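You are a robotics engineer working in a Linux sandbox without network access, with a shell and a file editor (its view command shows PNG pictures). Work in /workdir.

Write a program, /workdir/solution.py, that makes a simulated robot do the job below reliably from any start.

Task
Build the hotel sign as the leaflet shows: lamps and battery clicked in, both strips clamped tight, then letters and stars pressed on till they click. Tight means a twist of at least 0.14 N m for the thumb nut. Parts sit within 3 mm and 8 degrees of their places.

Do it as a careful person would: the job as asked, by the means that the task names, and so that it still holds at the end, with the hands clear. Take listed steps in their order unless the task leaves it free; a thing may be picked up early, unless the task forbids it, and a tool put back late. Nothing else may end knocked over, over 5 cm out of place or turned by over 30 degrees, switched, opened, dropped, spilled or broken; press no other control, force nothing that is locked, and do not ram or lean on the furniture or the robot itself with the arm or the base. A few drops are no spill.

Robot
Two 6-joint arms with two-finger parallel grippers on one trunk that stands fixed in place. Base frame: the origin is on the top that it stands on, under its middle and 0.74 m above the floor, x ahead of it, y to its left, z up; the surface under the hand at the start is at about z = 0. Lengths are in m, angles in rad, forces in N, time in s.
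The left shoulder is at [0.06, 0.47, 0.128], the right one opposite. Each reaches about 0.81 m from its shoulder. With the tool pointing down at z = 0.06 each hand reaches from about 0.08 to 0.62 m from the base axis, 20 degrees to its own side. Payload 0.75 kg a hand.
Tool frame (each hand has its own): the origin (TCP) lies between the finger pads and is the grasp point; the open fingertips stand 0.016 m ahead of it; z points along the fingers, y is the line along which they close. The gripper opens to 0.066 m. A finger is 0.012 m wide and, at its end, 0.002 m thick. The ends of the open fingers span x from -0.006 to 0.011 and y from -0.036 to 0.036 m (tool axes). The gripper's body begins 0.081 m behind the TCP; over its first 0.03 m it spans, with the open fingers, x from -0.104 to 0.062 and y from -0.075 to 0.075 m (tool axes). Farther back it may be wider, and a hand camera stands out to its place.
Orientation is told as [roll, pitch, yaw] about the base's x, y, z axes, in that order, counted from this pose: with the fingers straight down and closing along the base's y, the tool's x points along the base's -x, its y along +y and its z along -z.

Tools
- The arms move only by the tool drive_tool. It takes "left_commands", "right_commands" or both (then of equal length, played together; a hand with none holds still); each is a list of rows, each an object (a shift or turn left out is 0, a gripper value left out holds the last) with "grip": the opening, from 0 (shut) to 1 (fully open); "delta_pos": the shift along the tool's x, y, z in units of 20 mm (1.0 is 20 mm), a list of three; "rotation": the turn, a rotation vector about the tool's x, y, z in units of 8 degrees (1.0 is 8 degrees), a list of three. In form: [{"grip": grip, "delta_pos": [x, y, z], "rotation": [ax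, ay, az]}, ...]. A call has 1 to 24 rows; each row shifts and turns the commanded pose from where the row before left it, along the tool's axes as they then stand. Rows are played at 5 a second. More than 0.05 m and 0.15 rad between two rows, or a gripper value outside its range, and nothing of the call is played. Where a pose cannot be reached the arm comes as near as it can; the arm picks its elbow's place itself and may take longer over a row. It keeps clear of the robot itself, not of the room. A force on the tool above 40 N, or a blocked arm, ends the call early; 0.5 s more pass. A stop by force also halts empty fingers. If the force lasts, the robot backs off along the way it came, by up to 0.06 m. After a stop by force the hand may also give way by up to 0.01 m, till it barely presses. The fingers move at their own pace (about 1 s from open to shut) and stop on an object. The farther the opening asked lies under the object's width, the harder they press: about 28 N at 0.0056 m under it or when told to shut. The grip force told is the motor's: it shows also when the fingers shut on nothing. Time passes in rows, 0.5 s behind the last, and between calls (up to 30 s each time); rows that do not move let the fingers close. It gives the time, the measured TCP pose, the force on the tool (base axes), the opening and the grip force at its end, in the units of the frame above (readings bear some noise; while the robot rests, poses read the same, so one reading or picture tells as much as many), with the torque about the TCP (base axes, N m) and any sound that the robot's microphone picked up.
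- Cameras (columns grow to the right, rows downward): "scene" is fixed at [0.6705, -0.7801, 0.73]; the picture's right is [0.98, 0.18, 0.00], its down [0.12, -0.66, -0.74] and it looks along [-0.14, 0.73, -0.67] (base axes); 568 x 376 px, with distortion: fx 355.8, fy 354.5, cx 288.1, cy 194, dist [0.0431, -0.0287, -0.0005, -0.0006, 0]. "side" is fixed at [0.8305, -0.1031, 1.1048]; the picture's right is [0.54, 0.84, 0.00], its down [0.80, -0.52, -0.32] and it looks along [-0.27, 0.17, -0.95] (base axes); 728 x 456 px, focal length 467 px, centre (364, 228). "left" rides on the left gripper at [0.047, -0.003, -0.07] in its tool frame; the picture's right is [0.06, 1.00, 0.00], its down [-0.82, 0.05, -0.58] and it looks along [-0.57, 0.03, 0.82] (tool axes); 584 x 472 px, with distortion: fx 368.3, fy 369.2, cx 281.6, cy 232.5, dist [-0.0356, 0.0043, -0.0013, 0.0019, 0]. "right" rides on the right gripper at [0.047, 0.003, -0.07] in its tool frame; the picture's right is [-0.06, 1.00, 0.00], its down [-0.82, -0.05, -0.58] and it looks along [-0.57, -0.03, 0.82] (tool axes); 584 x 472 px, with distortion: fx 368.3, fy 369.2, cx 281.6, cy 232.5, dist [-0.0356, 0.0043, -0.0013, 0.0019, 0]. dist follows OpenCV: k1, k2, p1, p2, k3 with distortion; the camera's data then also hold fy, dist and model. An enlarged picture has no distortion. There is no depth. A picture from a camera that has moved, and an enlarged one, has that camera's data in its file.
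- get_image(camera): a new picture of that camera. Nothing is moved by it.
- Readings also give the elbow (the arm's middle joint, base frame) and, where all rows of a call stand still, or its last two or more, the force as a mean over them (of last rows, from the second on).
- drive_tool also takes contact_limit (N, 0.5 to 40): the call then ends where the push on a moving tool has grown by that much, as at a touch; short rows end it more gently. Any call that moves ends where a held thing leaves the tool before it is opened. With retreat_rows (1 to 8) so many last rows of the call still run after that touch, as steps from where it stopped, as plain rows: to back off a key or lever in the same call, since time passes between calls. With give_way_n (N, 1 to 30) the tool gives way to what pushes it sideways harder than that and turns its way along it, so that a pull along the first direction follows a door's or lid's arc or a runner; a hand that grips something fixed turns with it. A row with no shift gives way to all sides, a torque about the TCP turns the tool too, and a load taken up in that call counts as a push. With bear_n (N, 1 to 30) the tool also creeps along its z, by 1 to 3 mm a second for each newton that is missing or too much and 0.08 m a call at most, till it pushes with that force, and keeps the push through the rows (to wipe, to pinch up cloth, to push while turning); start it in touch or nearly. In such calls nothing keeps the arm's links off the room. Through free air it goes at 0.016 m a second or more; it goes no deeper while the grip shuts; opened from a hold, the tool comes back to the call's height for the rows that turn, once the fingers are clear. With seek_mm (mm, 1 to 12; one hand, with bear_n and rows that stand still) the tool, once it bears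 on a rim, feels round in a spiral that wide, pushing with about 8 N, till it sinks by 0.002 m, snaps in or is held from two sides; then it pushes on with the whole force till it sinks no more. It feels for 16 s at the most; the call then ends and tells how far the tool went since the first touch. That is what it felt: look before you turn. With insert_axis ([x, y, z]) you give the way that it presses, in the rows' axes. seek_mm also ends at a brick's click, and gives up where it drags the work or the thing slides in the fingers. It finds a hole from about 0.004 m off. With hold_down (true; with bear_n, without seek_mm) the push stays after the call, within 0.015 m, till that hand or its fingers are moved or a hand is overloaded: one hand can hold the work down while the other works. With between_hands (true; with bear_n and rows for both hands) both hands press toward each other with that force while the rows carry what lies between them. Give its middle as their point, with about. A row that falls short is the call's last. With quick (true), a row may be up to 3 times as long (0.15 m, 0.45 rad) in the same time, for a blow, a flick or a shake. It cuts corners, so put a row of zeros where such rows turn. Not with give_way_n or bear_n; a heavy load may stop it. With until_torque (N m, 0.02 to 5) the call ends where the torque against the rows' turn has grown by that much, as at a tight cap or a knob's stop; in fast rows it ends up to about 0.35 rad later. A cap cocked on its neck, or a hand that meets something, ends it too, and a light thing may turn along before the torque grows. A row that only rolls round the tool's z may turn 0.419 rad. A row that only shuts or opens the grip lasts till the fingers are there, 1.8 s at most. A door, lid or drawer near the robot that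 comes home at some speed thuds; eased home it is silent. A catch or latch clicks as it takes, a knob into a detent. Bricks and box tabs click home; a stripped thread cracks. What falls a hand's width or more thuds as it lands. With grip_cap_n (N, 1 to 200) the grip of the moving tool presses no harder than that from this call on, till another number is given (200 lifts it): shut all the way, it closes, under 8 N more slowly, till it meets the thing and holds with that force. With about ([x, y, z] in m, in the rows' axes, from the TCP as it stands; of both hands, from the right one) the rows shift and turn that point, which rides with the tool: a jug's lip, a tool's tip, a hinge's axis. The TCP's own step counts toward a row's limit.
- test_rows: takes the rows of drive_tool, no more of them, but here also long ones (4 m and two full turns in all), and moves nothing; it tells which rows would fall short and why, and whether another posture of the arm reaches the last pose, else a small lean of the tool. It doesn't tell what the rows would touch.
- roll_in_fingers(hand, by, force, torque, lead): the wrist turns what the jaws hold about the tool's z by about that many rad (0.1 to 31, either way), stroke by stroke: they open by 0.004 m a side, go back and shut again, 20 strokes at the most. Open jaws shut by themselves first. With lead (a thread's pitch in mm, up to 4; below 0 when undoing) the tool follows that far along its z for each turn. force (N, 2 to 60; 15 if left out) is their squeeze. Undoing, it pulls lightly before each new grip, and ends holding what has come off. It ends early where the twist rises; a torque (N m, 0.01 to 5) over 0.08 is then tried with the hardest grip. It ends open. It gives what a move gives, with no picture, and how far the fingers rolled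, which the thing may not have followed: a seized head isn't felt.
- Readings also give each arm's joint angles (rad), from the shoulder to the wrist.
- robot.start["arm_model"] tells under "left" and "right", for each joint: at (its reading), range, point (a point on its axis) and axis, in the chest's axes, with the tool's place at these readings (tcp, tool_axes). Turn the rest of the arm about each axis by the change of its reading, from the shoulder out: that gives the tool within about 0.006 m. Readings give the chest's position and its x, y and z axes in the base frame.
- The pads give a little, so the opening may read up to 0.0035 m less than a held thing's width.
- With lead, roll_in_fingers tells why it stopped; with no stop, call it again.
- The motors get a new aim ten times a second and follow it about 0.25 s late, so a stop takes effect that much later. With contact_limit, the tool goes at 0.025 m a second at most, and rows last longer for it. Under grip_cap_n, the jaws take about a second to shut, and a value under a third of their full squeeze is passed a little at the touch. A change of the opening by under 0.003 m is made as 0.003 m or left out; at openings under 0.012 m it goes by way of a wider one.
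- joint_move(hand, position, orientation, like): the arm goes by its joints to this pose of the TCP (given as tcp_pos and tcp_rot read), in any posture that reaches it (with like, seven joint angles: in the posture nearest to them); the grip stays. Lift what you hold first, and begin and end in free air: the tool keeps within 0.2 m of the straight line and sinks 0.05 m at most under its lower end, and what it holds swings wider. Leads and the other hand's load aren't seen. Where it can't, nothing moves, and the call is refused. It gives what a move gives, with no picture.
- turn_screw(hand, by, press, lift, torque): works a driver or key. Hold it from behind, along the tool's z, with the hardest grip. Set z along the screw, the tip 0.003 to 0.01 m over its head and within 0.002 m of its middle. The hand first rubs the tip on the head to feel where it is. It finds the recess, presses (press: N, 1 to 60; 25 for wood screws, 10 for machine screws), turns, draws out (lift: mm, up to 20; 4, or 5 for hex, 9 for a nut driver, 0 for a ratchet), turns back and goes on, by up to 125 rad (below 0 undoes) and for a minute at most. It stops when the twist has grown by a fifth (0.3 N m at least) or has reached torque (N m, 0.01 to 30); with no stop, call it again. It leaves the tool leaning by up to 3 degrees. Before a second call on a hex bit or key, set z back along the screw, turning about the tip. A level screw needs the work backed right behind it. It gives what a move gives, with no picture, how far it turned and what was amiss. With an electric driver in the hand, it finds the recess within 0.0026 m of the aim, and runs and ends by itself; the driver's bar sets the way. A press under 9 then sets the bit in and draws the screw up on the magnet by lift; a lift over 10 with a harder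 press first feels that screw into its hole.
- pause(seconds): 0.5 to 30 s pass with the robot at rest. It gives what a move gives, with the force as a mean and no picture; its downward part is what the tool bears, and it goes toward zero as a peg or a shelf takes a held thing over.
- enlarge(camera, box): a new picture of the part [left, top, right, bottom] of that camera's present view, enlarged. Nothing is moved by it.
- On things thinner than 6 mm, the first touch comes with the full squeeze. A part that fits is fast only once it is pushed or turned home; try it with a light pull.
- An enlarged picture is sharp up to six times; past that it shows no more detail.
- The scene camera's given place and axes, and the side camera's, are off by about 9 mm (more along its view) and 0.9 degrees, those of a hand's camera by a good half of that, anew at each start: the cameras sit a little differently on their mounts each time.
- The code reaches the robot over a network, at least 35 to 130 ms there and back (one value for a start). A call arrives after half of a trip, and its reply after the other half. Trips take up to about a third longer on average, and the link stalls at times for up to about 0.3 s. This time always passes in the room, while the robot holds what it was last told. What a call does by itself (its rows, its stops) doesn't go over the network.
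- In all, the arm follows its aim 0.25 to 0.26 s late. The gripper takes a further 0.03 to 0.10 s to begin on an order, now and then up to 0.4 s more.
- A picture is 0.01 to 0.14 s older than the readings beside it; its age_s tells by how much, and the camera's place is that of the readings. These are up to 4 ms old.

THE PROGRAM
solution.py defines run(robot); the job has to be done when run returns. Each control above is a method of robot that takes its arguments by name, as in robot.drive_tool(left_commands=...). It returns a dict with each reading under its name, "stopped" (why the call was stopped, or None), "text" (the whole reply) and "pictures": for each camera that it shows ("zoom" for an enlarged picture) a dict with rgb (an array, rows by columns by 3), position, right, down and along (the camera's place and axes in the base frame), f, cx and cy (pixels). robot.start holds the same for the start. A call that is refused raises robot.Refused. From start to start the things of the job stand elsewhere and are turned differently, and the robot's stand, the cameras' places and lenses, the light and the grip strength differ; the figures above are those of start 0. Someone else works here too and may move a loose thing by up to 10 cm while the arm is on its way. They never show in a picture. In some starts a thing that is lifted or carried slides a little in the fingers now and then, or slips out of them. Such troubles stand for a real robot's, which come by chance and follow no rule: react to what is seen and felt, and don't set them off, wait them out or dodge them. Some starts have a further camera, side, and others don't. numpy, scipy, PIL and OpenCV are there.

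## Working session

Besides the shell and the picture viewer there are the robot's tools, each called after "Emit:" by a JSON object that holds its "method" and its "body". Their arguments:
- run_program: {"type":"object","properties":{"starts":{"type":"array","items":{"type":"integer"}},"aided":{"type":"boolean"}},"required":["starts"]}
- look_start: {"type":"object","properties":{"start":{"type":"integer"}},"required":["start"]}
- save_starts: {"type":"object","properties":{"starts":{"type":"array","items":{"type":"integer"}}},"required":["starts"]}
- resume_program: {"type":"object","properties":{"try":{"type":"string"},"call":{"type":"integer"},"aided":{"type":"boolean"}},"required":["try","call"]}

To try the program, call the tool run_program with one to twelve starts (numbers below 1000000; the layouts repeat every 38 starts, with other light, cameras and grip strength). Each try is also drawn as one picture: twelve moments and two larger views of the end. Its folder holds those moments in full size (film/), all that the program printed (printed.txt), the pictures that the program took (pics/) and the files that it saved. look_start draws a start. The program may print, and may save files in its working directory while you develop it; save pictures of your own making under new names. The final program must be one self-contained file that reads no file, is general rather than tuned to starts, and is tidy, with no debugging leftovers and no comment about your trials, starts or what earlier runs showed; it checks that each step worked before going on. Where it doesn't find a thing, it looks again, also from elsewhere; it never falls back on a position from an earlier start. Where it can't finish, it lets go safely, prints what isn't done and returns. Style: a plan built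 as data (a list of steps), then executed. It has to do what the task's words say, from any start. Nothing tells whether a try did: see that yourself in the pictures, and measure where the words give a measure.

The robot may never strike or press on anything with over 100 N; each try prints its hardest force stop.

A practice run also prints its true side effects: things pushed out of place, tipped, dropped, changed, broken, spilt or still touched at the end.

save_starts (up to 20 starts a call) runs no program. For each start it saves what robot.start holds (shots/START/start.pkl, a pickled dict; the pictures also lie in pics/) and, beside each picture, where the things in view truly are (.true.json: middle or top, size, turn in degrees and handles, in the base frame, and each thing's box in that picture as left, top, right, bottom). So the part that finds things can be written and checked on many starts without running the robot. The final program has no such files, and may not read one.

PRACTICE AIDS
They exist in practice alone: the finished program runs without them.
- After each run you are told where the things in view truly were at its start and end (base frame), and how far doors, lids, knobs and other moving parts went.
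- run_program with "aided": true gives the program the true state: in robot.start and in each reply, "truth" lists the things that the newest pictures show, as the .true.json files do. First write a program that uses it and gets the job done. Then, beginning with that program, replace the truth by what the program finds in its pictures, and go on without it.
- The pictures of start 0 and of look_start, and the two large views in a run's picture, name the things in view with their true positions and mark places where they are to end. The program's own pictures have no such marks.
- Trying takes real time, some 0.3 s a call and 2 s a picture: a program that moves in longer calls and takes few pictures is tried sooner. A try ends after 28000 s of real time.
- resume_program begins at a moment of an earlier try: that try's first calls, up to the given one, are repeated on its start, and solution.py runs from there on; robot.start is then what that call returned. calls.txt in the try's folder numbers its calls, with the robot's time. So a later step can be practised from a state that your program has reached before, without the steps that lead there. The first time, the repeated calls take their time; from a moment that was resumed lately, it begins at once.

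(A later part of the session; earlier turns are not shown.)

View /workdir/tmp/o.png

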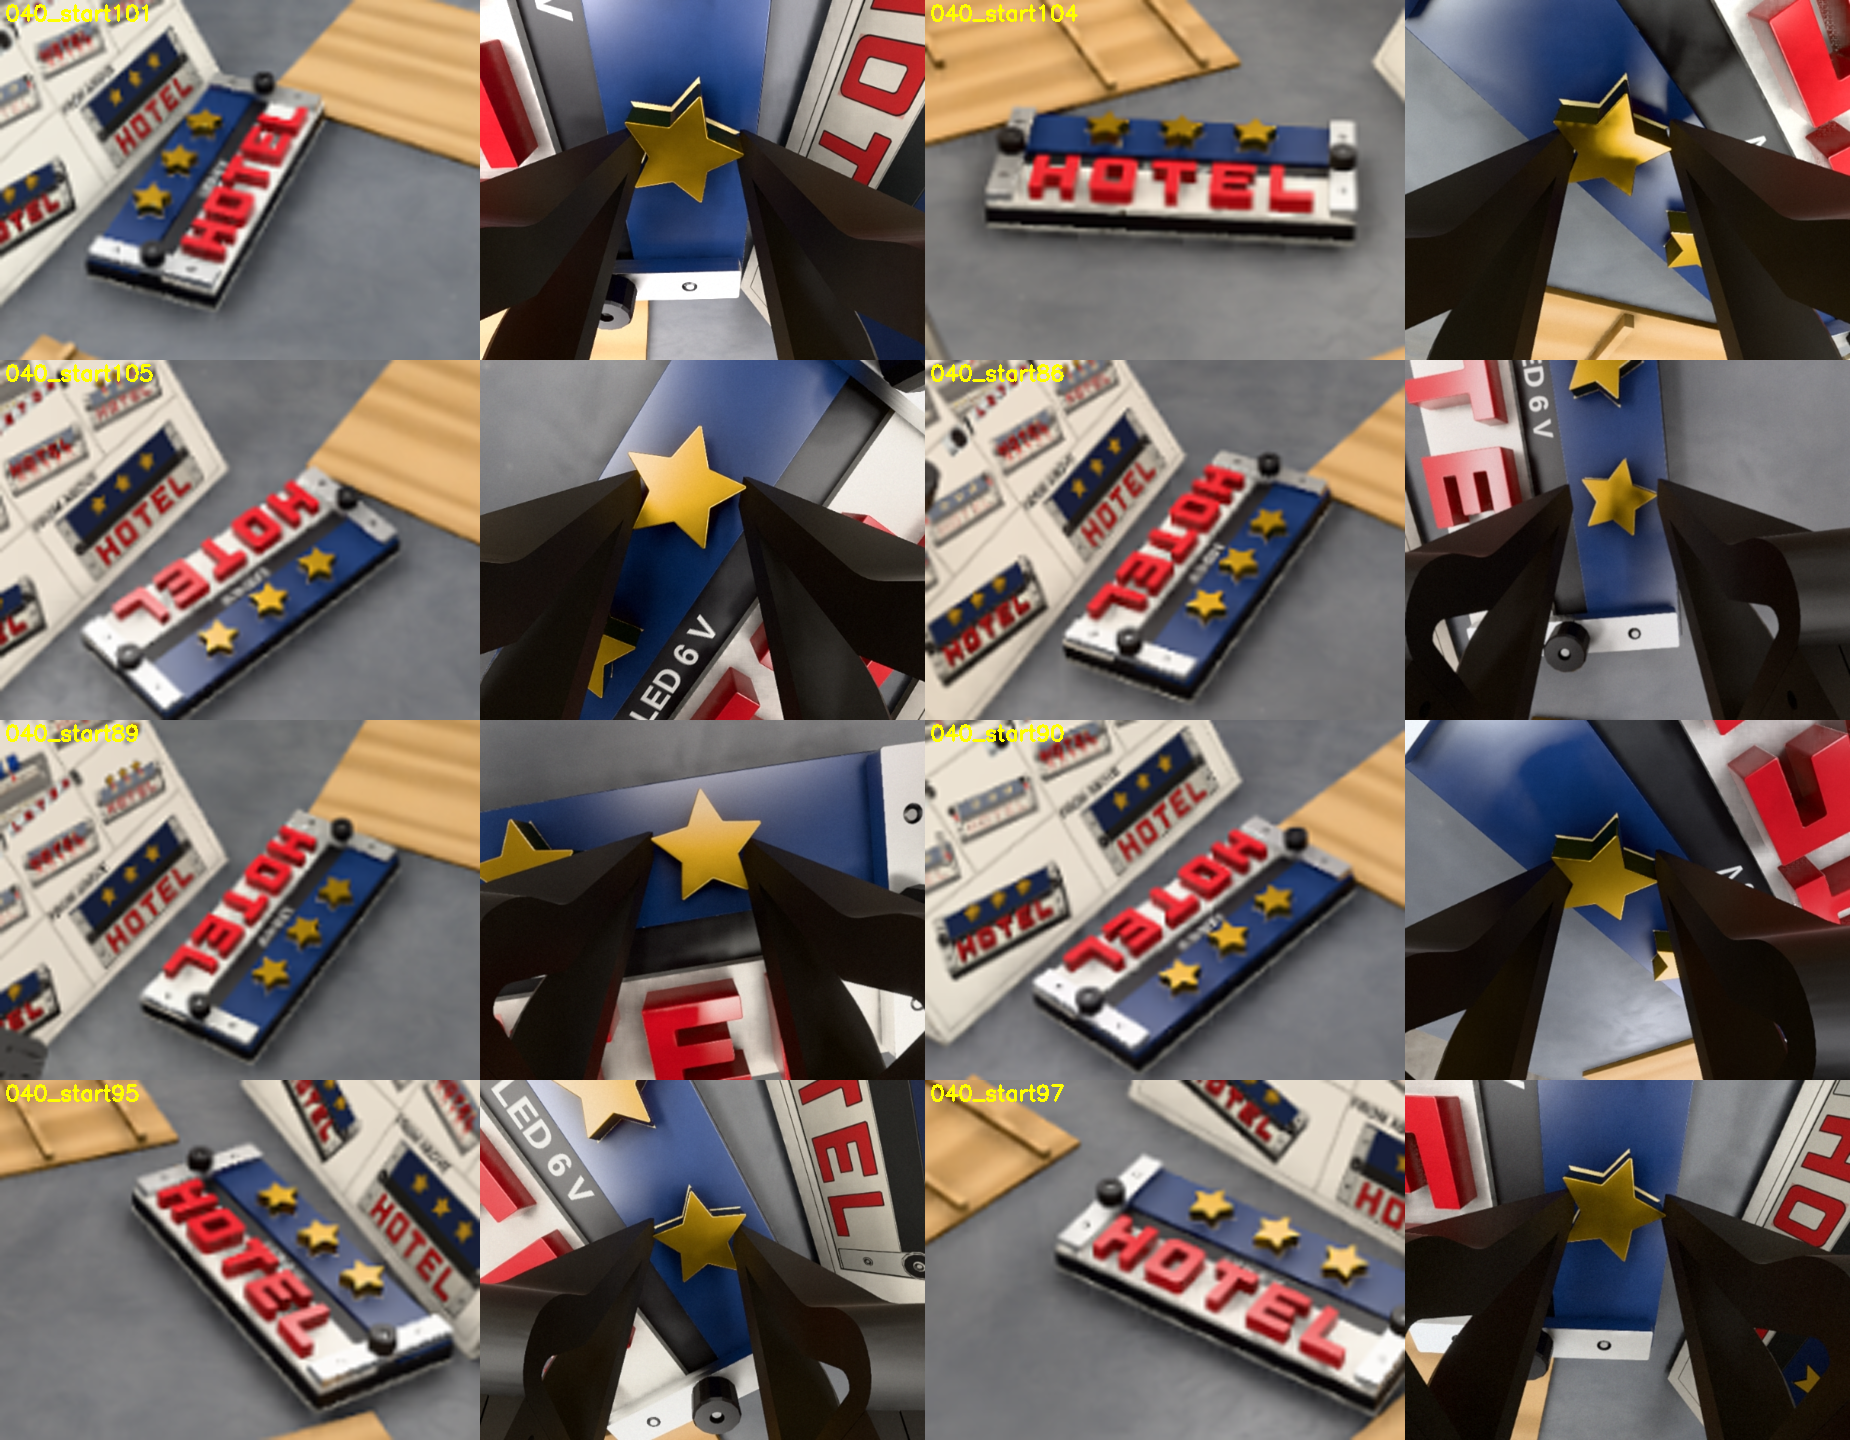

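```bash
cd /workdir; md5sum solution.py final_v18.py; cat runs/040_start90/printed.txt | head -50; wc -l runs/040_start90/calls.txt; ls runs/040_start90/pics | wc -l
```

```text
1da9e878386cf60cb1612c54eed9e68c  solution.py
1da9e878386cf60cb1612c54eed9e68c  final_v18.py
tighten that nut: the case can't be made out
tighten that nut: the case can't be made out
tighten that nut: the case can't be made out
tighten that nut: the case can't be made out
tighten that nut: the case can't be made out
tighten that nut: the case can't be made out
tighten that nut: the case can't be made out
The thumb nut is tight; the wrist read a twist of 0.47 N m.
The thumb nut is tight; the wrist read a twist of 0.44 N m.
The sign is built.
1068 runs/040_start90/calls.txt
722
```

```bash
cd /workdir; cat src/i_build.py
```

```text
# ---------------------------------------------------------------- handling the parts

# How far above its seat a part first meets its pegs, how far it is lowered from there, and below
# which height it is surely on them (mm).
ENTRY = {"lamp": (6.4, 4, 3.7), "battery": (6.4, 4, 3.7), "letter strip": (13, 7, 8), "star strip": (13, 7, 8),
         "bar": (20, 7, 6), "nut": (10.3, 8, 7.2), "star": (6.7, 4, 4.3), **dict.fromkeys(OUTLINES, (7, 4, 4.3))}
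THUMB = {"O": [(-12, 0), (12, 0)], "E": [(-12, 0)], "L": [(-10, -2), (-2, -13), (-12, 5), (3, -15)]}
FEELING = np.vstack([np.zeros((3, 2)), ring(0, 0, 1.2, 6)[[0, 3, 1, 4, 2, 5]], np.zeros(2)]) * MM
SCRUB = stack(np.linspace(-0.02, 0.02, 48), 0.024 * np.sin(np.arange(1, 49) * TURN / 6)).reshape(4, 12, 2)
PAD = frame(p=UP * 3.5 * MM - TIP)
STILL = spread((0.5, 0.3, 0.5), (0.5, 1, 0.5))
SLID = spread((3, 1.2, 3), (2, 7, 2.5))
NEAR = spread((1.5, 1.5, 1.5), (0.5, 0.5, 0.6))
SPINDLE = TIP - (0.5 * MM, 0, 0)
SNUG, TIGHT = 0.17, 0.27


class Builder(Planner):
    """The skills. Each checks its result and raises Trouble if that isn't as it should be."""

    def __init__(self, robot):
        super().__init__(robot)
        self.scene, self.trying, self.deeper = np.zeros(3), [], Counter()

    # seeing from near by

    def see_thing(self, hand, thing):
        before = thing.pose
        if not self.world.verify([hand.look()], thing):
            raise Trouble(f"the {thing.kind} isn't where it was")
        return offset(before, thing.pose)

    def see_stance(self, thing):
        """From above, a thing on its side looks alike whichever side that is; so look at its face."""
        hand, face, world = self.nearer(thing.middle), thing.pose[:3, 2], self.world
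        x, y, _ = face * np.sign(face @ (thing.middle - hand.shoulder))
        for view in self.peek(hand, thing.middle, 0.17, 45 * DEG, math.atan2(y, x)):
            fit = view.track(SHAPES[thing.kind], thing.pose, spread(3, 2))
            ways = rz(math.atan2(face[0], -face[1]) + np.array([[0], [math.pi]])) @ stances_of(thing.kind)
            for R in ways.reshape(-1, 3, 3) if abs(face[2]) < 0.5 and thing.kind in SOCKETS else ():
                other = view.track(SHAPES[thing.kind], world.stood(thing, R), spread(5, 3))
                fit = other if other.support > fit.support + 0.05 else fit
            thing.pose = world.facing(view, thing.kind, fit)

    def check_load(self, hand):
        if hand.width < hand.held - 3 * MM:
            raise Trouble(f"the {hand.load.kind} has slipped")

    def see_load(self, hand, doubt=STILL):
        """Find how the part lies in the fingers; gives the picture with that part blanked out."""
        self.check_load(hand)
        view, load = hand.look(), hand.load
        fit = view.track(load.shape, hand.pose @ hand.hold, carry(doubt, PAD @ hand.hold))
        if fit.support < max(0.55, hand.support - 0.1):
            slid = view.track(load.shape, hand.pose @ hand.hold, carry(doubt + 2 * SLID, PAD @ hand.hold), 5)
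            fit = slid if slid.support > fit.support + 0.08 else fit
        if fit.support < 0.4:
            raise Trouble(f"the {load.kind} can't be made out in the fingers")
        hand.hold, hand.support, load.pose = inv(hand.pose) @ fit.pose, fit.support, fit.pose
        view.hide(load.hull(view))
        return view

    def see_seat(self, hand, view, kind, seat, anew=False):
        """The frame of a seat, from the case and, for what goes on a strip, from that strip."""
        case = self.see_case(hand, view, NEAR * (4 if anew else 1), anew=anew)
        if case is None:
            raise Trouble("the case can't be made out")
        base = "star strip" if kind == "star" else "letter strip" if kind in OUTLINES else None
        if base:
            for other, place in self.world.built:
                if place[2, 3] > (RIM + 2) * MM:
                    view.hide(Thing(other, case @ place).hull(view))
            place = dict(self.world.built)[base]
            fit = view.fit(SHAPES[base], case @ place, spread((0.7, 0.7, 0.3), (0.1, 0.1, 0.2)), (4, 3, 2))
            case = fit.pose @ flat(0, -np.sign(place[1, 3]) * ROW * MM, -RIM * MM)
        return case @ seat

    def sight(self, hand, seat, anew=False):
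        target = self.see_seat(hand, self.see_load(hand), hand.load.kind, seat, anew)
        hand.load.pose = hand.pose @ hand.hold
        return target

    # taking and putting down

    def come_down(self, hand, T, opening):
        hand.glide(T, grip=opening, step=0.015)
        for _ in range(3):
            miss = apply(T, TIP) - hand.tip
            if hand.q[2] < STRETCHED:
                miss[2] = min(miss[2], 0)
            if hand.reply["stopped"] or norm(miss[:2]) < 1.3 * MM and abs(miss[2]) < 2 * MM:
                break
            hand.inch(hand.tip, miss)
        if hand.reply["stopped"] or hand.tip[2] > apply(T, TIP)[2] + 5 * MM:
            raise Trouble("the fingers met something on their way down")

    def pick(self, thing, seat):
        """Take a thing in the way that suits its seat best, and give the hand that has it."""
        self.scene, sure = thing.middle, False
        for k in range(6):
            if tilt_of(thing.pose) > TOPPLED and not sure:
                sure = True
                self.see_stance(thing)
            hand, T, opening = self.route(thing, seat)
            if not hand:
                if k:
                    raise OutOfReach(f"no way is seen to bring the {thing.kind} to its place")
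                if not self.confirm(thing):
                    raise Trouble(f"the {thing.kind} isn't where it seemed to be")
                continue
            grip, self.trying = inv(thing.pose) @ T, [T]
            self.travel(hand, hovering(T, thing.middle))
            hand.spread()
            change = self.see_thing(hand, thing)
            if norm(change[:3]) < 8 * MM and norm(change[3:]) < (6 + 3 * k) * DEG:
                hand.glide(above(thing.pose @ grip, 0.028))
                T, before = thing.pose @ grip, thing.middle
                change = self.see_thing(hand, thing)
                if norm(change[:2]) < 3.5 * MM and norm(change[3:]) < 30 * DEG:
                    break
        else:
            raise Trouble(f"the {thing.kind} doesn't lie as it seemed to")
        T = thing.pose @ grip if norm(change[3:]) < 5 * DEG else shifted(T, thing.middle - before)
        if opening < hand.width - 0.01:
            hand.grip(opening)
        self.come_down(hand, above(T, -self.deeper[thing.kind]), opening)
        hand.load, hand.hold, hand.support, thing.origin = thing, inv(hand.pose) @ thing.pose, 0.0, thing.pose
        hand.grip(0)
        hand.held = max(hand.width, 8 * MM, min(g[4] for g in GRIPS[thing.kind]) * MM / 2)
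        self.check_load(hand)
        self.rise(hand, 0.11 if thing.kind in STRIPS else CLEAR)
        askew = not np.isfinite(firmness(thing.kind, grip[None])[0])
        self.see_load(hand, SLID + askew * spread(1, (8, 4, 15)))
        shallow = (apply(thing.origin @ inv(hand.hold), TIP) - apply(T, TIP))[2]
        self.deeper[thing.kind] = np.clip(self.deeper[thing.kind] + 0.7 * (shallow - 0.7 * MM), 0, 3.5 * MM)
        self.trying = []
        return hand

    def let_go(self, hand):
        """Open the fingers as far as there is room for, and draw the hand back."""
        thing, hand.load = hand.load, None
        openings = np.minimum(hand.width + np.array([16, 12, 8, 5]) * MM, OPEN)
        over, _ = self.world.relief(thing).gaps(hand, np.tile(above(hand.pose, 2 * MM), (4, 1, 1)), openings)
        hand.grip(openings[np.argmax(np.r_[over[1][:3] >= 0, True])])
        if thing:
            thing.pose = hand.pose @ hand.hold
        self.rise(hand)

    def put(self, hand, pose):
        thing, T = hand.load, pose @ inv(hand.hold)
        self.travel(hand, above(T, CLEAR))
        self.check_load(hand)
        self.scene = pose[:3, 3]
        if self.on_case(pose[:3, 3]):
            view, place = hand.look(), inv(self.case.pose) @ T
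            view.hide(Thing(thing.kind, hand.pose @ hand.hold).hull(view))
            case = self.see_case(hand, view, NEAR * 4)
            T = T if case is None else case @ place
        hand.glide(above(T, 0.03), above(T, 0.012))
        miss = apply(above(T, 0.012), TIP) - hand.tip
        if norm(miss[:2]) > 1.5 * MM:
            hand.inch(hand.tip, miss)
        hand.glide(above(T, -MM), step=0.004)
        self.let_go(hand)
        self.world.drop(thing)

    def fetch(self, kind, seat):
        """Get a part of this kind into a hand that can set it in; gives that hand and the seat as
        turned to suit it. On the way the part may be put down and taken anew."""
        if not self.world.of(kind):
            self.hunt(kind, self.home(kind), 41, True)
        if not self.world.of(kind):
            raise Trouble(f"no {kind} is to be found")
        thing = min(self.world.of(kind), key=lambda t: (
            not self.on_case(t.middle), t.misses, min(ease.grip(t.middle) for ease in self.ease.values())))
        thing.misses += 1
        for _ in range(7 if tilt_of(thing.pose) > TOPPLED else 4):
            hand = self.pick(thing, self.case.pose @ seat)
            _, _, pose, turn = self.onward(hand, thing, inv(hand.hold)[None], np.array([hand.width]), np.zeros(1),
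                                           self.case.pose @ seat, 1.0)
            if turn is not None:
                return hand, seat @ turn
            if pose is None:
                raise Trouble(f"the {kind} lies badly in the fingers")
            self.failed.append(thing.origin @ inv(hand.hold))
            self.put(hand, pose)
        raise OutOfReach(f"the {kind} doesn't get into a hand that reaches its place")

    # setting in

    def heights(self, thing, target):
        """How far the lowest and the highest corner of a part's underside are over its seat."""
        x, y = every(*np.array([thing.shape.low, thing.shape.high]).T * 0.7)
        z = apply(inv(target) @ thing.pose, stack(x, y, 0.0))[:, 2]
        return z.min(), z.max()

    def clearance(self, thing, target):
        return self.heights(thing, target)[0] - ENTRY[thing.kind][0] * MM

    def aim(self, hand, seat, target, aside):
        """Bring the part to where it comes down square on its pegs as the shoulder sinks; gives the
        seat's frame as seen then."""
        thing = hand.load
        for _ in range(6):
            middle, free = thing.pose[:3, 3], self.clearance(thing, target)
            arc, wanted = hand.levers(middle)[:3, 1], free if 1.5 * MM < free < 9 * MM else 5 * MM
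            miss = np.r_[(apply(target, np.r_[aside, 0]) - middle + wanted * arc / arc[2])[:2], wanted - free]
            turn = -yaw_of(inv(target) @ thing.pose) * (thing.kind != "nut")
            if norm(miss) + abs(turn) * norm(thing.shape.high) * 0.7 < 0.65 * MM:
                break
            hand.inch(middle, miss, turn)
            target = self.sight(hand, seat)
        return target

    def enter(self, hand, seat):
        """Thread the held part onto its pegs, pressing if it is one that clicks."""
        thing, bias, hand.heard = hand.load, np.zeros(2), ""
        top, depth, down = np.array(ENTRY[thing.kind]) * MM
        self.travel(hand, above(self.case.pose @ seat @ inv(hand.hold), CLEAR))
        self.scene = apply(self.case.pose, seat[:3, 3])
        target = self.sight(hand, seat, anew=True)
        for attempt, feeling in enumerate(FEELING):
            askew = tilt_of(inv(target) @ thing.pose) > 3 * DEG or np.ptp(self.heights(thing, target)) > 4 * MM
            for height in (top + 0.02, top + 0.007) if askew or not attempt else ():
                T = above(target @ inv(hand.hold), height)
                if not np.isfinite(hand.strain(T)):
                    raise Trouble(f"the place of the {thing.kind} is no longer within reach")
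                hand.glide(T, step=0.015)
                target = self.sight(hand, seat)
            if not np.isfinite(firmness(thing.kind, inv(hand.hold)[None], 3)[0]):
                raise Trouble(f"the {thing.kind} has slid in the fingers")
            aside = bias + feeling
            target = self.aim(hand, seat, target, aside)
            hand.sink(thing.pose[:3, 3], self.heights(thing, target)[1] - top + depth)
            target = self.sight(hand, seat)
            stands = self.heights(thing, target)[1]
            if stands > top - 2 * MM and (thing.kind == "nut" or thing.kind == "bar" and attempt):
                self.scrub(hand, target)
                target = self.sight(hand, seat)
                if thing.kind == "nut" and self.heights(thing, target)[1] < stands - 3 * MM:
                    return
            if thing.kind not in LAID:
                square = norm((inv(target) @ thing.pose)[:2, 3] - aside) < 1.6 * MM
                most = min(26 + 3 * attempt, 37) if thing.kind in ("lamp", "battery") else 26
                self.press_held(hand, target, most if square else 13)
                if "snap" in hand.heard:
                    return
            elif np.mean(self.heights(thing, target)) < top - 2.5 * MM:
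                height = max(down - 6 * MM, sticking_out(inv(hand.hold)[None])[0] - MM)
                hand.glide(above(target @ inv(hand.hold), height), step=0.005)
            target = self.sight(hand, seat)
            enough = down + min(attempt, 3) * 0.9 * MM * (thing.kind in STRIPS)
            if thing.kind in STRIPS and enough <= self.heights(thing, target)[1] < top - 0.5 * MM:
                self.press(hand, TIP, (13,))
                target = self.sight(hand, seat)
            if self.heights(thing, target)[1] < enough:
                return
            bias = self.misjudged(hand, target) * (thing.kind not in STRIPS)
            hand.sink(thing.pose[:3, 3], self.clearance(thing, target) - 5 * MM)
            target = self.sight(hand, seat)
        raise Trouble(f"the {thing.kind} doesn't go on")

    def scrub(self, hand, target):
        """Rub a part that stands on top of its peg to and fro over it, lane by lane, till it drops on."""
        middle = hand.load.pose[:3, 3]
        wrist = hand.q[3:5] + np.linalg.solve(hand.levers(middle)[:2, 3:5], (target[:3, 3] - middle)[:2])
        for lanes in SCRUB:
            if hand.rub(wrist + lanes)["stopped"] or (hand.pose @ hand.hold)[2, 3] < middle[2] - 2 * MM:
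                break
        hand.sink(middle, 4 * MM)

    def misjudged(self, hand, target):
        """A part that stands level on top of its pegs is at a known height. If it is seen at another, its
        distance from the camera is misjudged, and so it is seen this far beside its true place."""
        seen = inv(target) @ hand.load.pose
        ray = seen[:3, 3] - (inv(target) @ hand.pose @ hand.mount)[:3, 3]
        error = np.clip(seen[2, 3] - ENTRY[hand.load.kind][0] * MM, -1.5 * MM, 3 * MM)
        return error * ray[:2] / ray[2] * (tilt_of(seen) < 4 * DEG)

    def press(self, hand, point, forces, stuck=lambda force: False):
        """Push a point of the tool down, harder and harder till the click, and keep the tool from tipping."""
        upright, extra, firmer = hand.pose[:3, :3], np.zeros(3), np.zeros(3)
        for force in forces:
            if "snap" in hand.heard or hand.reply["stopped"] or stuck(force):
                break
            tipped = rlog(upright @ hand.pose[:3, :3].T)
            firmer += 0.5 * tipped
            hand.bear(apply(hand.pose, point), UP * force + extra, tipped + firmer)
            extra += 0.6 * (UP * force - hand.force)
        hand.bear(apply(hand.pose, point), UP * 4, rlog(upright @ hand.pose[:3, :3].T) * ("snap" not in hand.heard))

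    def press_held(self, hand, target, most):
        """Press the held part down, with more than this force only if it has begun to go onto its pegs."""
        def stuck(force):
            hand.load.pose = hand.pose @ hand.hold
            return force > most and self.heights(hand.load, target)[1] > ENTRY[hand.load.kind][2] * MM

        self.press(hand, TIP, (13, 20, 26, 32, 37), stuck)

    def thumb(self, hand, thing, seat, spot, most):
        """Press on the top of a part that is on its pegs, with the lower edge of the shut fingertips."""
        target = self.see_laid(hand, thing, seat, 5.5 * MM)
        R, spot = (target @ inv(hand.hold))[:3, :3], np.r_[np.array(spot) * MM, thing.shape.top]
        edge = TIP + (np.clip(-R[2, 0] / (6 * DEG), -1, 1) * 5 * MM, 0, 0)
        hand.glide(frame(R, apply(thing.pose, spot) + UP * 0.02 - R @ edge), grip=32 * MM)
        self.see_laid(hand, thing, seat, 5.5 * MM)
        hand.grip(0)
        hand.glide(frame(R, apply(thing.pose, spot) + UP * 5 * MM - R @ edge), step=0.008)
        for _ in range(4):
            point = apply(hand.pose, edge)
            miss = apply(thing.pose, spot) + UP * 2 * MM - point
            if norm(miss * (1, 1, 0.5)) < 1.2 * MM:
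                break
            hand.inch(point, miss)
        self.press(hand, edge, (13, 22, 30, most))
        self.rise(hand)

    def keep(self, thing, seat):
        self.world.things.remove(thing)
        self.expected[thing.kind] -= 1
        self.world.build(self.world.built + [(thing.kind, seat)])

    # the steps

    def see_laid(self, hand, thing, seat, most):
        """Check that a part that was let go lies at most this high over its seat; gives the seat's frame."""
        if hand.width < 30 * MM or thing.kind in LAID:
            hand.spread()
        view, loose = hand.look(), spread((1, 1, 3), (1, 1, 0.5))
        fit = view.track(thing.shape, self.case.pose @ above(seat, max(most - 4 * MM, 0)), NEAR + loose)
        thing.pose = fit.pose
        view.hide(thing.hull(view))
        camera, target = view.camera, self.see_seat(hand, view, thing.kind, seat)
        thing.pose = view.camera @ inv(camera) @ fit.pose
        aside = norm((inv(target) @ thing.pose)[:2, 3])
        if fit.support < 0.5 or aside > 2.5 * MM or self.heights(thing, target)[1] > most:
            raise Trouble(f"the {thing.kind} hasn't come down on its seat")
        return target

    def click(self, kind, seat):
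        hand, seat = self.fetch(kind, seat)
        thing = hand.load
        self.enter(hand, seat)
        self.let_go(hand)
        for spot, most in zip(THUMB.get(kind, [(0, 0)]) * 4, (42, 48, 54, 60)):
            if "snap" not in hand.heard:
                self.thumb(hand, thing, seat, spot, most)
        if "snap" not in hand.heard:
            self.see_laid(hand, thing, seat, 1.3 * MM)
            print(f"The {kind} is down on its seat, but no click was heard.")
        self.keep(thing, seat)

    def lay(self, kind, seat):
        hand, seat = self.fetch(kind, seat)
        thing = hand.load
        self.enter(hand, seat)
        self.let_go(hand)
        off = inv(self.see_laid(hand, thing, seat, (8 if kind == "nut" else 4.5) * MM)) @ thing.pose
        self.keep(thing, seat @ (flat(0, 0, off[2, 3]) if kind == "nut" else level(off, 0)))

    def see_nut(self, hand, seat):
        """Where the fingertips should be to turn the nut, and how high the nut stands over its seat."""
        view, (_, last) = hand.look(), self.world.built[-1]
        nut = Thing("nut", self.case.pose @ last)
        nut.pose = view.track(nut.shape, nut.pose, NEAR + spread((0.5, 0.5, 1.5), 0)).pose
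        view.hide(nut.hull(view))
        camera, target = view.camera, self.see_seat(hand, view, "nut", seat)
        height = (inv(target) @ view.camera @ inv(camera) @ nut.pose)[2, 3]
        self.world.build(self.world.built[:-1] + [("nut", above(seat, max(height, 0)))])
        return target[:3, 3] + UP * NUT_GRIP, height

    def tighten(self, kind, seat):
        relief = self.world.relief()
        hand = min(self.hands, key=lambda h: self.spindle(h, self.case.pose @ seat, relief)[1])
        q, cost = self.spindle(hand, self.case.pose @ seat, relief)
        if not np.isfinite(cost):
            raise OutOfReach("no hand can turn the nut where it is")
        self.scene = apply(self.case.pose, seat[:3, 3])
        (first, last), upright = q[[0, -1], 5] - hand.error[5], hand.fk(q[0])
        self.travel(hand, above(upright, 0.06))
        hand.spread()
        self.see_seat(hand, hand.look(), "case", np.eye(4), anew=True)
        for height in (0.025, 0.002):
            goal, R = self.see_nut(hand, seat)[0], upright[:3, :3]
            hand.glide(frame(R, goal + UP * height - R @ SPINDLE), grip=32 * MM, step=0.015)
        for _ in range(math.ceil(70 / (last - first))):
            for _ in range(3):
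                goal, height = self.see_nut(hand, seat)
                point = apply(hand.pose, SPINDLE)
                if norm((goal - point) * (1, 1, 0.55)) < 1.4 * MM:
                    break
                hand.inch(point, goal - point)
            hand.grip(0)
            torque = self.twist(hand, last)
            hand.grip(32 * MM)
            if torque > TIGHT:
                self.rise(hand)
                if height > 2.5 * MM:
                    raise Trouble("the nut is stiff but not down")
                print(f"The thumb nut is tight; the wrist read a twist of {torque:.2f} N m.")
                return self.world.build(self.world.built[:-1] + [(kind, seat)])
            for _ in range(3):
                if hand.tip[2] < goal[2] - 3.5 * MM:
                    hand.inch(hand.tip, UP * (goal[2] - hand.tip[2]))
            hand.roll(first, SPINDLE)
        raise Trouble("the nut doesn't come tight")

    def check_nut(self, hand):
        if abs(hand.width - 21 * MM) > 3 * MM:
            raise Trouble("the fingers have no hold of the nut")

    def twist(self, hand, last):
        """Turn the nut till the wrist is at its end or it is tight; gives the twist that was reached."""
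        self.check_nut(hand)
        hand.roll(last, SPINDLE, until_torque=SNUG)
        for _ in range(20):
            self.check_nut(hand)
            if hand.torque > TIGHT or hand.q[5] > last - 0.1:
                break
            hand.roll(hand.q[5] + 0.2, SPINDLE)
        torque = hand.torque
        if torque > 0.1:
            hand.roll(hand.q[5], SPINDLE)
        return torque

    def bring(self, jobs, *later, shunned=()):
        """Drag the case to where the hands reach the places of these parts with ease."""
        for k in range(8):
            drag = self.case_drag(jobs, list(later), shunned, 0.5 + 0.5 * k)
            if not drag:
                return
            self.drag(*drag)

    def drag(self, hand, hold, width, path):
        start, opening = self.case.pose, min(width + 12 * MM, OPEN)
        self.scene = start[:3, 3]
        self.travel(hand, above(start @ hold, CLEAR))
        hand.spread()
        case = self.see_seat(hand, hand.look(), "case", np.eye(4), anew=True)
        if apart(start, case) > 0.015:
            return
        hand.glide(above(case @ hold, 0.028), grip=opening)
        self.come_down(hand, self.see_seat(hand, hand.look(), "case", np.eye(4)) @ hold, opening)
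        hold = inv(self.case.pose) @ hand.pose
        hand.grip(0)
        behind = np.zeros(3)
        for part in np.array_split(path, math.ceil(len(path) / 5)) + [path[-1:]]:
            if abs(hand.width - width) > 5 * MM or hand.reply["stopped"] or apart(self.case.pose, path[-1]) < 4 * MM:
                break
            hand.glide(*shifted(part @ hold, behind + UP * 1.5 * MM), step=0.016)
            behind += (apply(part[-1] @ hold, TIP) - hand.tip) * (1, 1, 0)
            self.case.pose = level(hand.pose @ inv(hold), 0)
            self.see_case(hand, hand.look(), spread((2, 2, 1), (0.3, 0.3, 4)), 100, anew=False)
            if apart(self.case.pose, part[-1]) > 0.025:
                break
        hand.grip(min(hand.width + 12 * MM, OPEN))
        self.rise(hand)
        self.look_at_case(hand)

    def look_at_case(self, first):
        for hand in sorted(self.hands, key=lambda h: h is not first):
            for slant in (25, 40, 10):
                for view in self.peek(hand, self.case.pose[:3, 3], 0.25, slant * DEG):
                    if self.see_case(hand, view, spread((5, 5, 1), (0.3, 0.3, 5)), 20) is not None:
                        return
                    self.find_all([view], True)
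        raise Trouble("the case can't be made out")

    def clear(self):
        for hand in self.hands:
            self.park(hand)

    # after trouble

    def set_aside(self, hand):
        """Put down what a hand holds: on a free spot, where it came from, or else right below the hand."""
        thing = hand.load
        hand.grip(0)
        if hand.width > 3 * MM:
            hand.held = hand.width
            self.rise(hand)
            relief = self.world.relief(thing)
            _, _, pose, _ = self.onward(hand, thing, inv(hand.hold)[None], np.array([hand.width]), np.zeros(1), None)
            for pose in [pose] * (pose is not None) + [thing.origin]:
                free = (relief.height(apply(pose, thing.shape.point), 1) < pose[2, 3] + 5 * MM).all()
                if free and np.isfinite(relief.cost(hand, above(pose, 3 * MM) @ inv(hand.hold), hand.width)):
                    return self.put(hand, pose)
            P = np.vstack([apply(hand.pose @ hand.hold, thing.shape.point), hand.tip])
            hand.glide(shifted(hand.pose, -UP * (P[:, 2] - relief.height(P, 1)).min()), step=0.008)
        self.scene = hand.tip
        self.let_go(hand)
        self.world.things.remove(thing)

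    def recover(self):
        """Empty the hands and look again at the case and at the place where things went wrong."""
        self.failed, self.trying = self.failed + self.trying, []
        for hand in self.hands:
            if hand.load:
                self.set_aside(hand)
            elif hand.tip[2] < CLEAR - 0.01:
                self.let_go(hand)
        if not self.ease:
            return
        self.look_at_case(self.nearer(self.case.middle))
        for distance, slant in ((0.27, 27), (0.22, 5), (0.22, 40)):
            self.seek(self.scene * (1, 1, 0), distance, slant * DEG, True)
            if not any(n > 0 for kind, n in self.missing().items() if kind not in FURNITURE):
                return
        for kind in self.expected:
            if kind not in FURNITURE:
                self.hunt(kind, self.scene, 6, True)
```

```bash
cd /workdir; cat src/g_scout.py; cat src/j_run.py
```

```text
# ---------------------------------------------------------------- getting about and looking round

class Trouble(Exception):
    """Something did not go as it should; the step may be tried again."""


class OutOfReach(Trouble):
    """The case has to stand elsewhere for this step."""


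# Views of the case (distance, slant, turn), and of each side of the table (x, y, distance).
CASE_VIEWS = ((0.25, 30, 0.9), (0.22, 45, 0), (0.25, 30, -0.9), (0.3, 15, 1.6), (0.3, 15, -1.6))
LOOKOUTS = ((0.52, 0.30, 0.42), (0.60, 0.18, 0.30), (0.60, 0.40, 0.30), (0.53, 0.50, 0.33), (0.40, 0.38, 0.30),
            (0.40, 0.14, 0.30))


class Scout:
    """Moves the hands through free air and keeps the picture of the world up to date."""

    def __init__(self, robot):
        self.robot, self.world = robot, World()
        self.hands = self.left, self.right = Hand(robot, "left"), Hand(robot, "right")
        self.calibration = Calibration(self.hands)
        self.expected = dict(COUNT)

    @property
    def case(self):
        return self.world.of("case")[0]

    def missing(self, *kinds):
        return {kind: self.expected[kind] - len(self.world.of(kind)) for kind in kinds or self.expected}

    # moving

    def headroom(self, hand, path):
        """The least room that a hand and its load have along a path of joint angles."""
        relief = self.world.relief(hand.load)
        q = np.vstack([np.linspace(a, b, 4 + int(14 * np.abs(b - a).max())) for a, b in zip(path, path[1:])])
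        T = hand.fk(q + hand.error)
        over, beside = relief.gaps(hand, T, hand.width)
        room = np.minimum(over[2] - 0.012, beside - 0.006)
        if hand.load:
            P = apply(T @ hand.hold, hand.load.shape.point[::7])
            room = np.minimum(room, np.minimum(P[..., 2] - relief.height(P, 5), relief.from_leaflet(P)).min(-1) - 0.012)
        return room.min() - min(room[0], room[-1], 0)

    def travel(self, hand, T):
        """Take a hand to T by its joints, raising the arm on the way as far as is needed."""
        for other in self.hands:
            if other is not hand:
                self.park(other)
        self.swing(hand, T)

    def swing(self, hand, T):
        self.rise(hand)
        start, goal, paths = hand.q, hand.joints_for(T), []
        for lift in (0, 0.08, 0.16, 0.3, 0.5):
            up = np.array([0, -lift, 0, 0, 0, 0])
            paths += [[start, goal]] if not lift else [[start, goal + up, goal], [start, start + up, goal],
                                                        [start, start + up, goal + up, goal]]
        for q in max(paths, key=lambda path: min(self.headroom(hand, path), -1e-4))[1:]:
            q, hand.parked = np.clip(q, LOW, HIGH), False
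            if hand.jump(q + hand.lag.mean(0))["stopped"] and norm(hand.q - q) > 0.1:
                raise Trouble(f"the arm was stopped on its way: {hand.reply['stopped']}")

    def rise(self, hand, height=CLEAR):
        start, way = hand.pose, height - hand.tip[2]
        if way > 0.008:
            hand.glide(above(start, min(way, 0.03)), above(start, way))

    def park(self, hand):
        if not hand.parked:
            self.swing(hand, tool_at((0.37, 0.45 * hand.side, 0.22), hand.side * -0.3))
            hand.parked = True

    # looking

    def viewpoint(self, hand, point, distance, slant=0.0, heading=None):
        """A pose from which the hand's camera has this point in its view."""
        yaw, lean, far = every(np.arange(24) * 15 * DEG, np.arange(-30, 41, 5) * DEG, (1, 1.2, 1.5, 1.9))
        T = tool_at((0, 0, 0), yaw, lean)
        camera = T @ hand.mount
        ray = camera[:, :3, :3] @ unit(np.array([0, -0.1, 1]))
        T = shifted(T, np.asarray(point) - (distance * far)[:, None] * ray - camera[:, :3, 3])
        cost = 3 * np.abs(np.arccos(-ray[:, 2]) - slant) + 4 * (far - 1) + 0.2 * np.abs(hand.ik(T) - hand.q).max(1)
        cost += 0.4 * self.world.relief().cost(hand, T, OPEN, 0.025) + 3 * (lean < -16 * DEG)
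        cost += np.where(apply(T, TIP[None])[:, 0, 2] < CLEAR, np.inf, 0)
        if heading is not None:
            cost += 2 * np.abs(wrap(yaw - heading))
        return T[cost.argmin()] if np.isfinite(cost.min()) else None

    def peek(self, hand, point, distance, slant=0.0, heading=None):
        """Go and take a picture of a point; a list with that picture, or an empty one."""
        T = self.viewpoint(hand, point, distance, slant, heading)
        if T is None:
            return []
        self.travel(hand, T)
        hand.spread()
        return [hand.look()]

    def see_case(self, hand, view, doubt=spread((3, 3, 0.5), (0.3, 0.3, 1)), moved=1.5, anew=True):
        """Find the case in a picture, anew if it isn't where it was, and learn from it. It may have
        been moved by about so many mm."""
        case = self.case
        for thing in self.world.things:
            if thing.kind in STRIPS and thing is not hand.load and beside(case.pose, thing.middle) < 0.05:
                view.hide(thing.hull(view))
        unsure = self.calibration.unsure(hand, case.pose)
        fit = view.track(case.shape, case.pose, doubt + unsure)
        if anew and fit.support < 0.62:
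            starts = [case.pose] + [T for _, T in self.world.guesses(view, case.kind, case.shape)[:3]]
            starts += [T @ flat(0, 0, 0, math.pi) for T in starts[1:]]
            wide = spread((8, 8, 1), (0.3, 0.3, 3)) + unsure
            fits = [view.track(case.shape, level(T, 0), wide) for T in starts]
            other = max(fits, key=lambda f: f.support * f.share ** 0.3)
            fit = other if other.support > max(fit.support + 0.08, 0.6) else fit
        if fit.support < (0.5 if anew else 0.38):
            return None
        seen = self.calibration.learn(hand, view, fit, moved)
        case.pose = level(seen, 0)
        return seen

    def calibrate(self, hand):
        heading = math.atan2(*(self.case.pose[:3, 3] - hand.shoulder)[1::-1])
        seen = 0
        for distance, slant, turn in CASE_VIEWS:
            if seen < 3:
                for view in self.peek(hand, self.case.pose[:3, 3], distance, slant * DEG, heading + turn * hand.side):
                    seen += self.see_case(hand, view, moved=0) is not None
        if seen < 2:
            raise Trouble(f"the {hand.name} hand's camera can't make out the case")

    def find_case(self):
        for hand in (self.right, self.left):
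            for y in (-0.04, -0.16, 0.08):
                for view in self.peek(hand, (0.52, y, 0), 0.36, 20 * DEG):
                    if self.world.find([view], {"case": 1}, spread((5, 5, 8), (4, 4, 0))):
                        return self.see_case(hand, view, spread(8, 3))
        raise Trouble("the case is nowhere to be seen")

    def find_leaflet(self, hand):
        """The arms pass close over the leaflet's corners, so its place has to be known well."""
        world = self.world
        rough = world.of("leaflet")
        middle = np.mean([apply(t.pose, (0, 0.06, 0)) for t in rough], 0)
        for shift in (0, 0.12, -0.12):
            views = self.peek(hand, middle + (0, shift, 0), 0.36, 15 * DEG)
            if world.find(views, {"leaflet": 1}, spread((10, 4, 4), 1.5)):
                world.things = [t for t in world.things if t not in rough]
                return

    def find_all(self, views, anywhere=False):
        world = self.world
        for view in views:
            for leaflet in world.of("leaflet"):
                view.hide(leaflet.hull(view))
        world.find(views, self.missing("board"), spread((3, 3, 1), 1))
        world.find(views, self.missing(*STRIPS), spread((3, 3, 8), 0), anywhere)
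        world.mark_tray()
        world.find(views, {kind: n for kind, n in self.missing().items() if kind not in FURNITURE}, anywhere=anywhere)

    def nearer(self, point):
        return min(self.hands, key=lambda hand: norm(point - hand.shoulder))

    def confirm(self, thing):
        """Look at a thing from near by; tells whether it is there."""
        distance = 0.15 + norm(thing.shape.high)
        return self.world.verify(self.peek(self.nearer(thing.middle), thing.middle, distance, 20 * DEG), thing)

    def seek(self, place, distance, slant, anywhere):
        """Look at a place for missing things. What is no longer seen there, or is seen anew, gets a closer look."""
        world = self.world
        for view in self.peek(self.nearer(place), place, distance, slant):
            for thing in world.doubtful(view) if anywhere else ():
                self.confirm(thing)
            known = list(world.things)
            self.find_all([view], anywhere)
            for thing in [t for t in world.things if t not in known]:
                self.confirm(thing)

    def hunt(self, kind, near, tries, anywhere):
        """Look for a missing thing from ever more places, beginning with those near a point."""
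        places = [np.r_[near[:2], 0]] + list(stack(*every((0.3, 0.42, 0.54, 0.66), np.arange(-0.54, 0.55, 0.12)), 0))
        for k, place in enumerate(sorted(places, key=lambda p: norm(p - places[0]))[:tries]):
            if self.missing(kind)[kind] > 0:
                self.seek(place, 0.25, 27 * DEG * (k % 2), anywhere)

    def home(self, kind):
        """The middle of the board on which a kind is handed out."""
        kin = [t.origin[:3, 3] for t in self.world.things if (t.kind in ON_TRAY) == (kind in ON_TRAY)]
        places = [t.pose[:3, 3] for t in self.world.of("board")] or [self.case.pose[:3, 3]]
        return max(places, key=lambda place: sum(norm(p - place) < 0.18 for p in kin))

    def survey(self):
        """Find everything. If the scene camera doesn't show the leaflet, the arms keep clear of the whole
        near side of the table till a hand's camera has found it."""
        world = self.world
        world.things.clear()
        if not world.find([View(self.robot.start["pictures"]["scene"])], {"leaflet": 1}, spread((12, 8, 8), 2)):
            world.things += [Thing("leaflet", leaning(x, y, 0)) for x in (0.29, 0.35) for y in (-0.17, 0.17)]
        self.find_case()
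        views = []
        for hand in (self.right, self.left):
            self.calibrate(hand)
            if hand is self.right:
                self.find_leaflet(hand)
            views += [view for x, y, distance in LOOKOUTS for view in self.peek(hand, (x, y * hand.side, 0), distance)]
        self.find_all(views)
        for kind in self.expected:
            if kind not in FURNITURE:
                self.hunt(kind, self.home(kind), 10, False)


# ---------------------------------------------------------------- the plan

Step = namedtuple("Step", "title skill arguments")


def make_plan():
    def places(kind, z, *xys):
        return [(kind, flat(x * MM, y * MM, z * MM)) for x, y in xys]

    lamps, battery = places("lamp", FLOOR, *LAMP_PLACES), places("battery", FLOOR, BATTERY_PLACE)
    strips = places("letter strip", RIM, (0, -ROW)) + places("star strip", RIM, (0, ROW))
    bars = places("bar", RIM + STRIP, (-END, 0), (END, 0))
    nuts = places("nut", RIM + STRIP + BAR, (-END, 0), (END, 0))
    letters = [job for letter, x in LETTER_X.items() for job in places(letter, RIM + STRIP, (x, -ROW))]
    stars = places("star", RIM + STRIP, *((x, ROW) for x in STAR_X))
    return [
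        Step("look round", Builder.look_round, ()),
        Step("set the case within reach", Builder.bring, (lamps, battery + strips + bars + nuts, letters + stars)),
        *(Step("click in a lamp", Builder.click, job) for job in lamps),
        Step("set the case within reach", Builder.bring, (battery + strips + bars + nuts, letters + stars)),
        *(Step("click in the battery", Builder.click, job) for job in battery),
        *(Step(f"lay on the {job[0]}", Builder.lay, job) for job in strips),
        *(Step("lay on a clamp bar", Builder.lay, job) for job in bars),
        *(step for job in nuts for step in (Step("put on a thumb nut", Builder.lay, job),
                                            Step("tighten that nut", Builder.tighten, job))),
        Step("set the case within reach", Builder.bring, (letters + stars,)),
        *(Step(f"press on the {job[0]}", Builder.click, job) for job in letters + stars),
        Step("take the hands away", Builder.clear, ()),
    ]


def perform(builder, step, tries=10):
    """Do a step, with a fresh look and a new try after each trouble; tells whether it got done.
    A fit or a search that breaks down counts as trouble, too."""
    trouble, shunned = None, []
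    for _ in range(tries):
        try:
            if trouble:
                builder.recover()
            if isinstance(trouble, OutOfReach):
                shunned.append(builder.case.pose)
                builder.bring([step.arguments] * 3, shunned=shunned)
            step.skill(builder, *step.arguments)
            return True
        except (Trouble, builder.robot.Refused, ArithmeticError, LookupError, ValueError, cv2.error) as error:
            trouble = error
            print(f"{step.title}: {error}")
    return False


def run(robot):
    builder, plan = Builder(robot), make_plan()
    for k, step in enumerate(plan):
        if not perform(builder, step):
            print("Not done:", "; ".join(s.title for s in plan[k:-1]))
            perform(builder, Step("let go", Builder.recover, ()), 2)
            perform(builder, plan[-1], 2)
            return
    print("The sign is built.")
```

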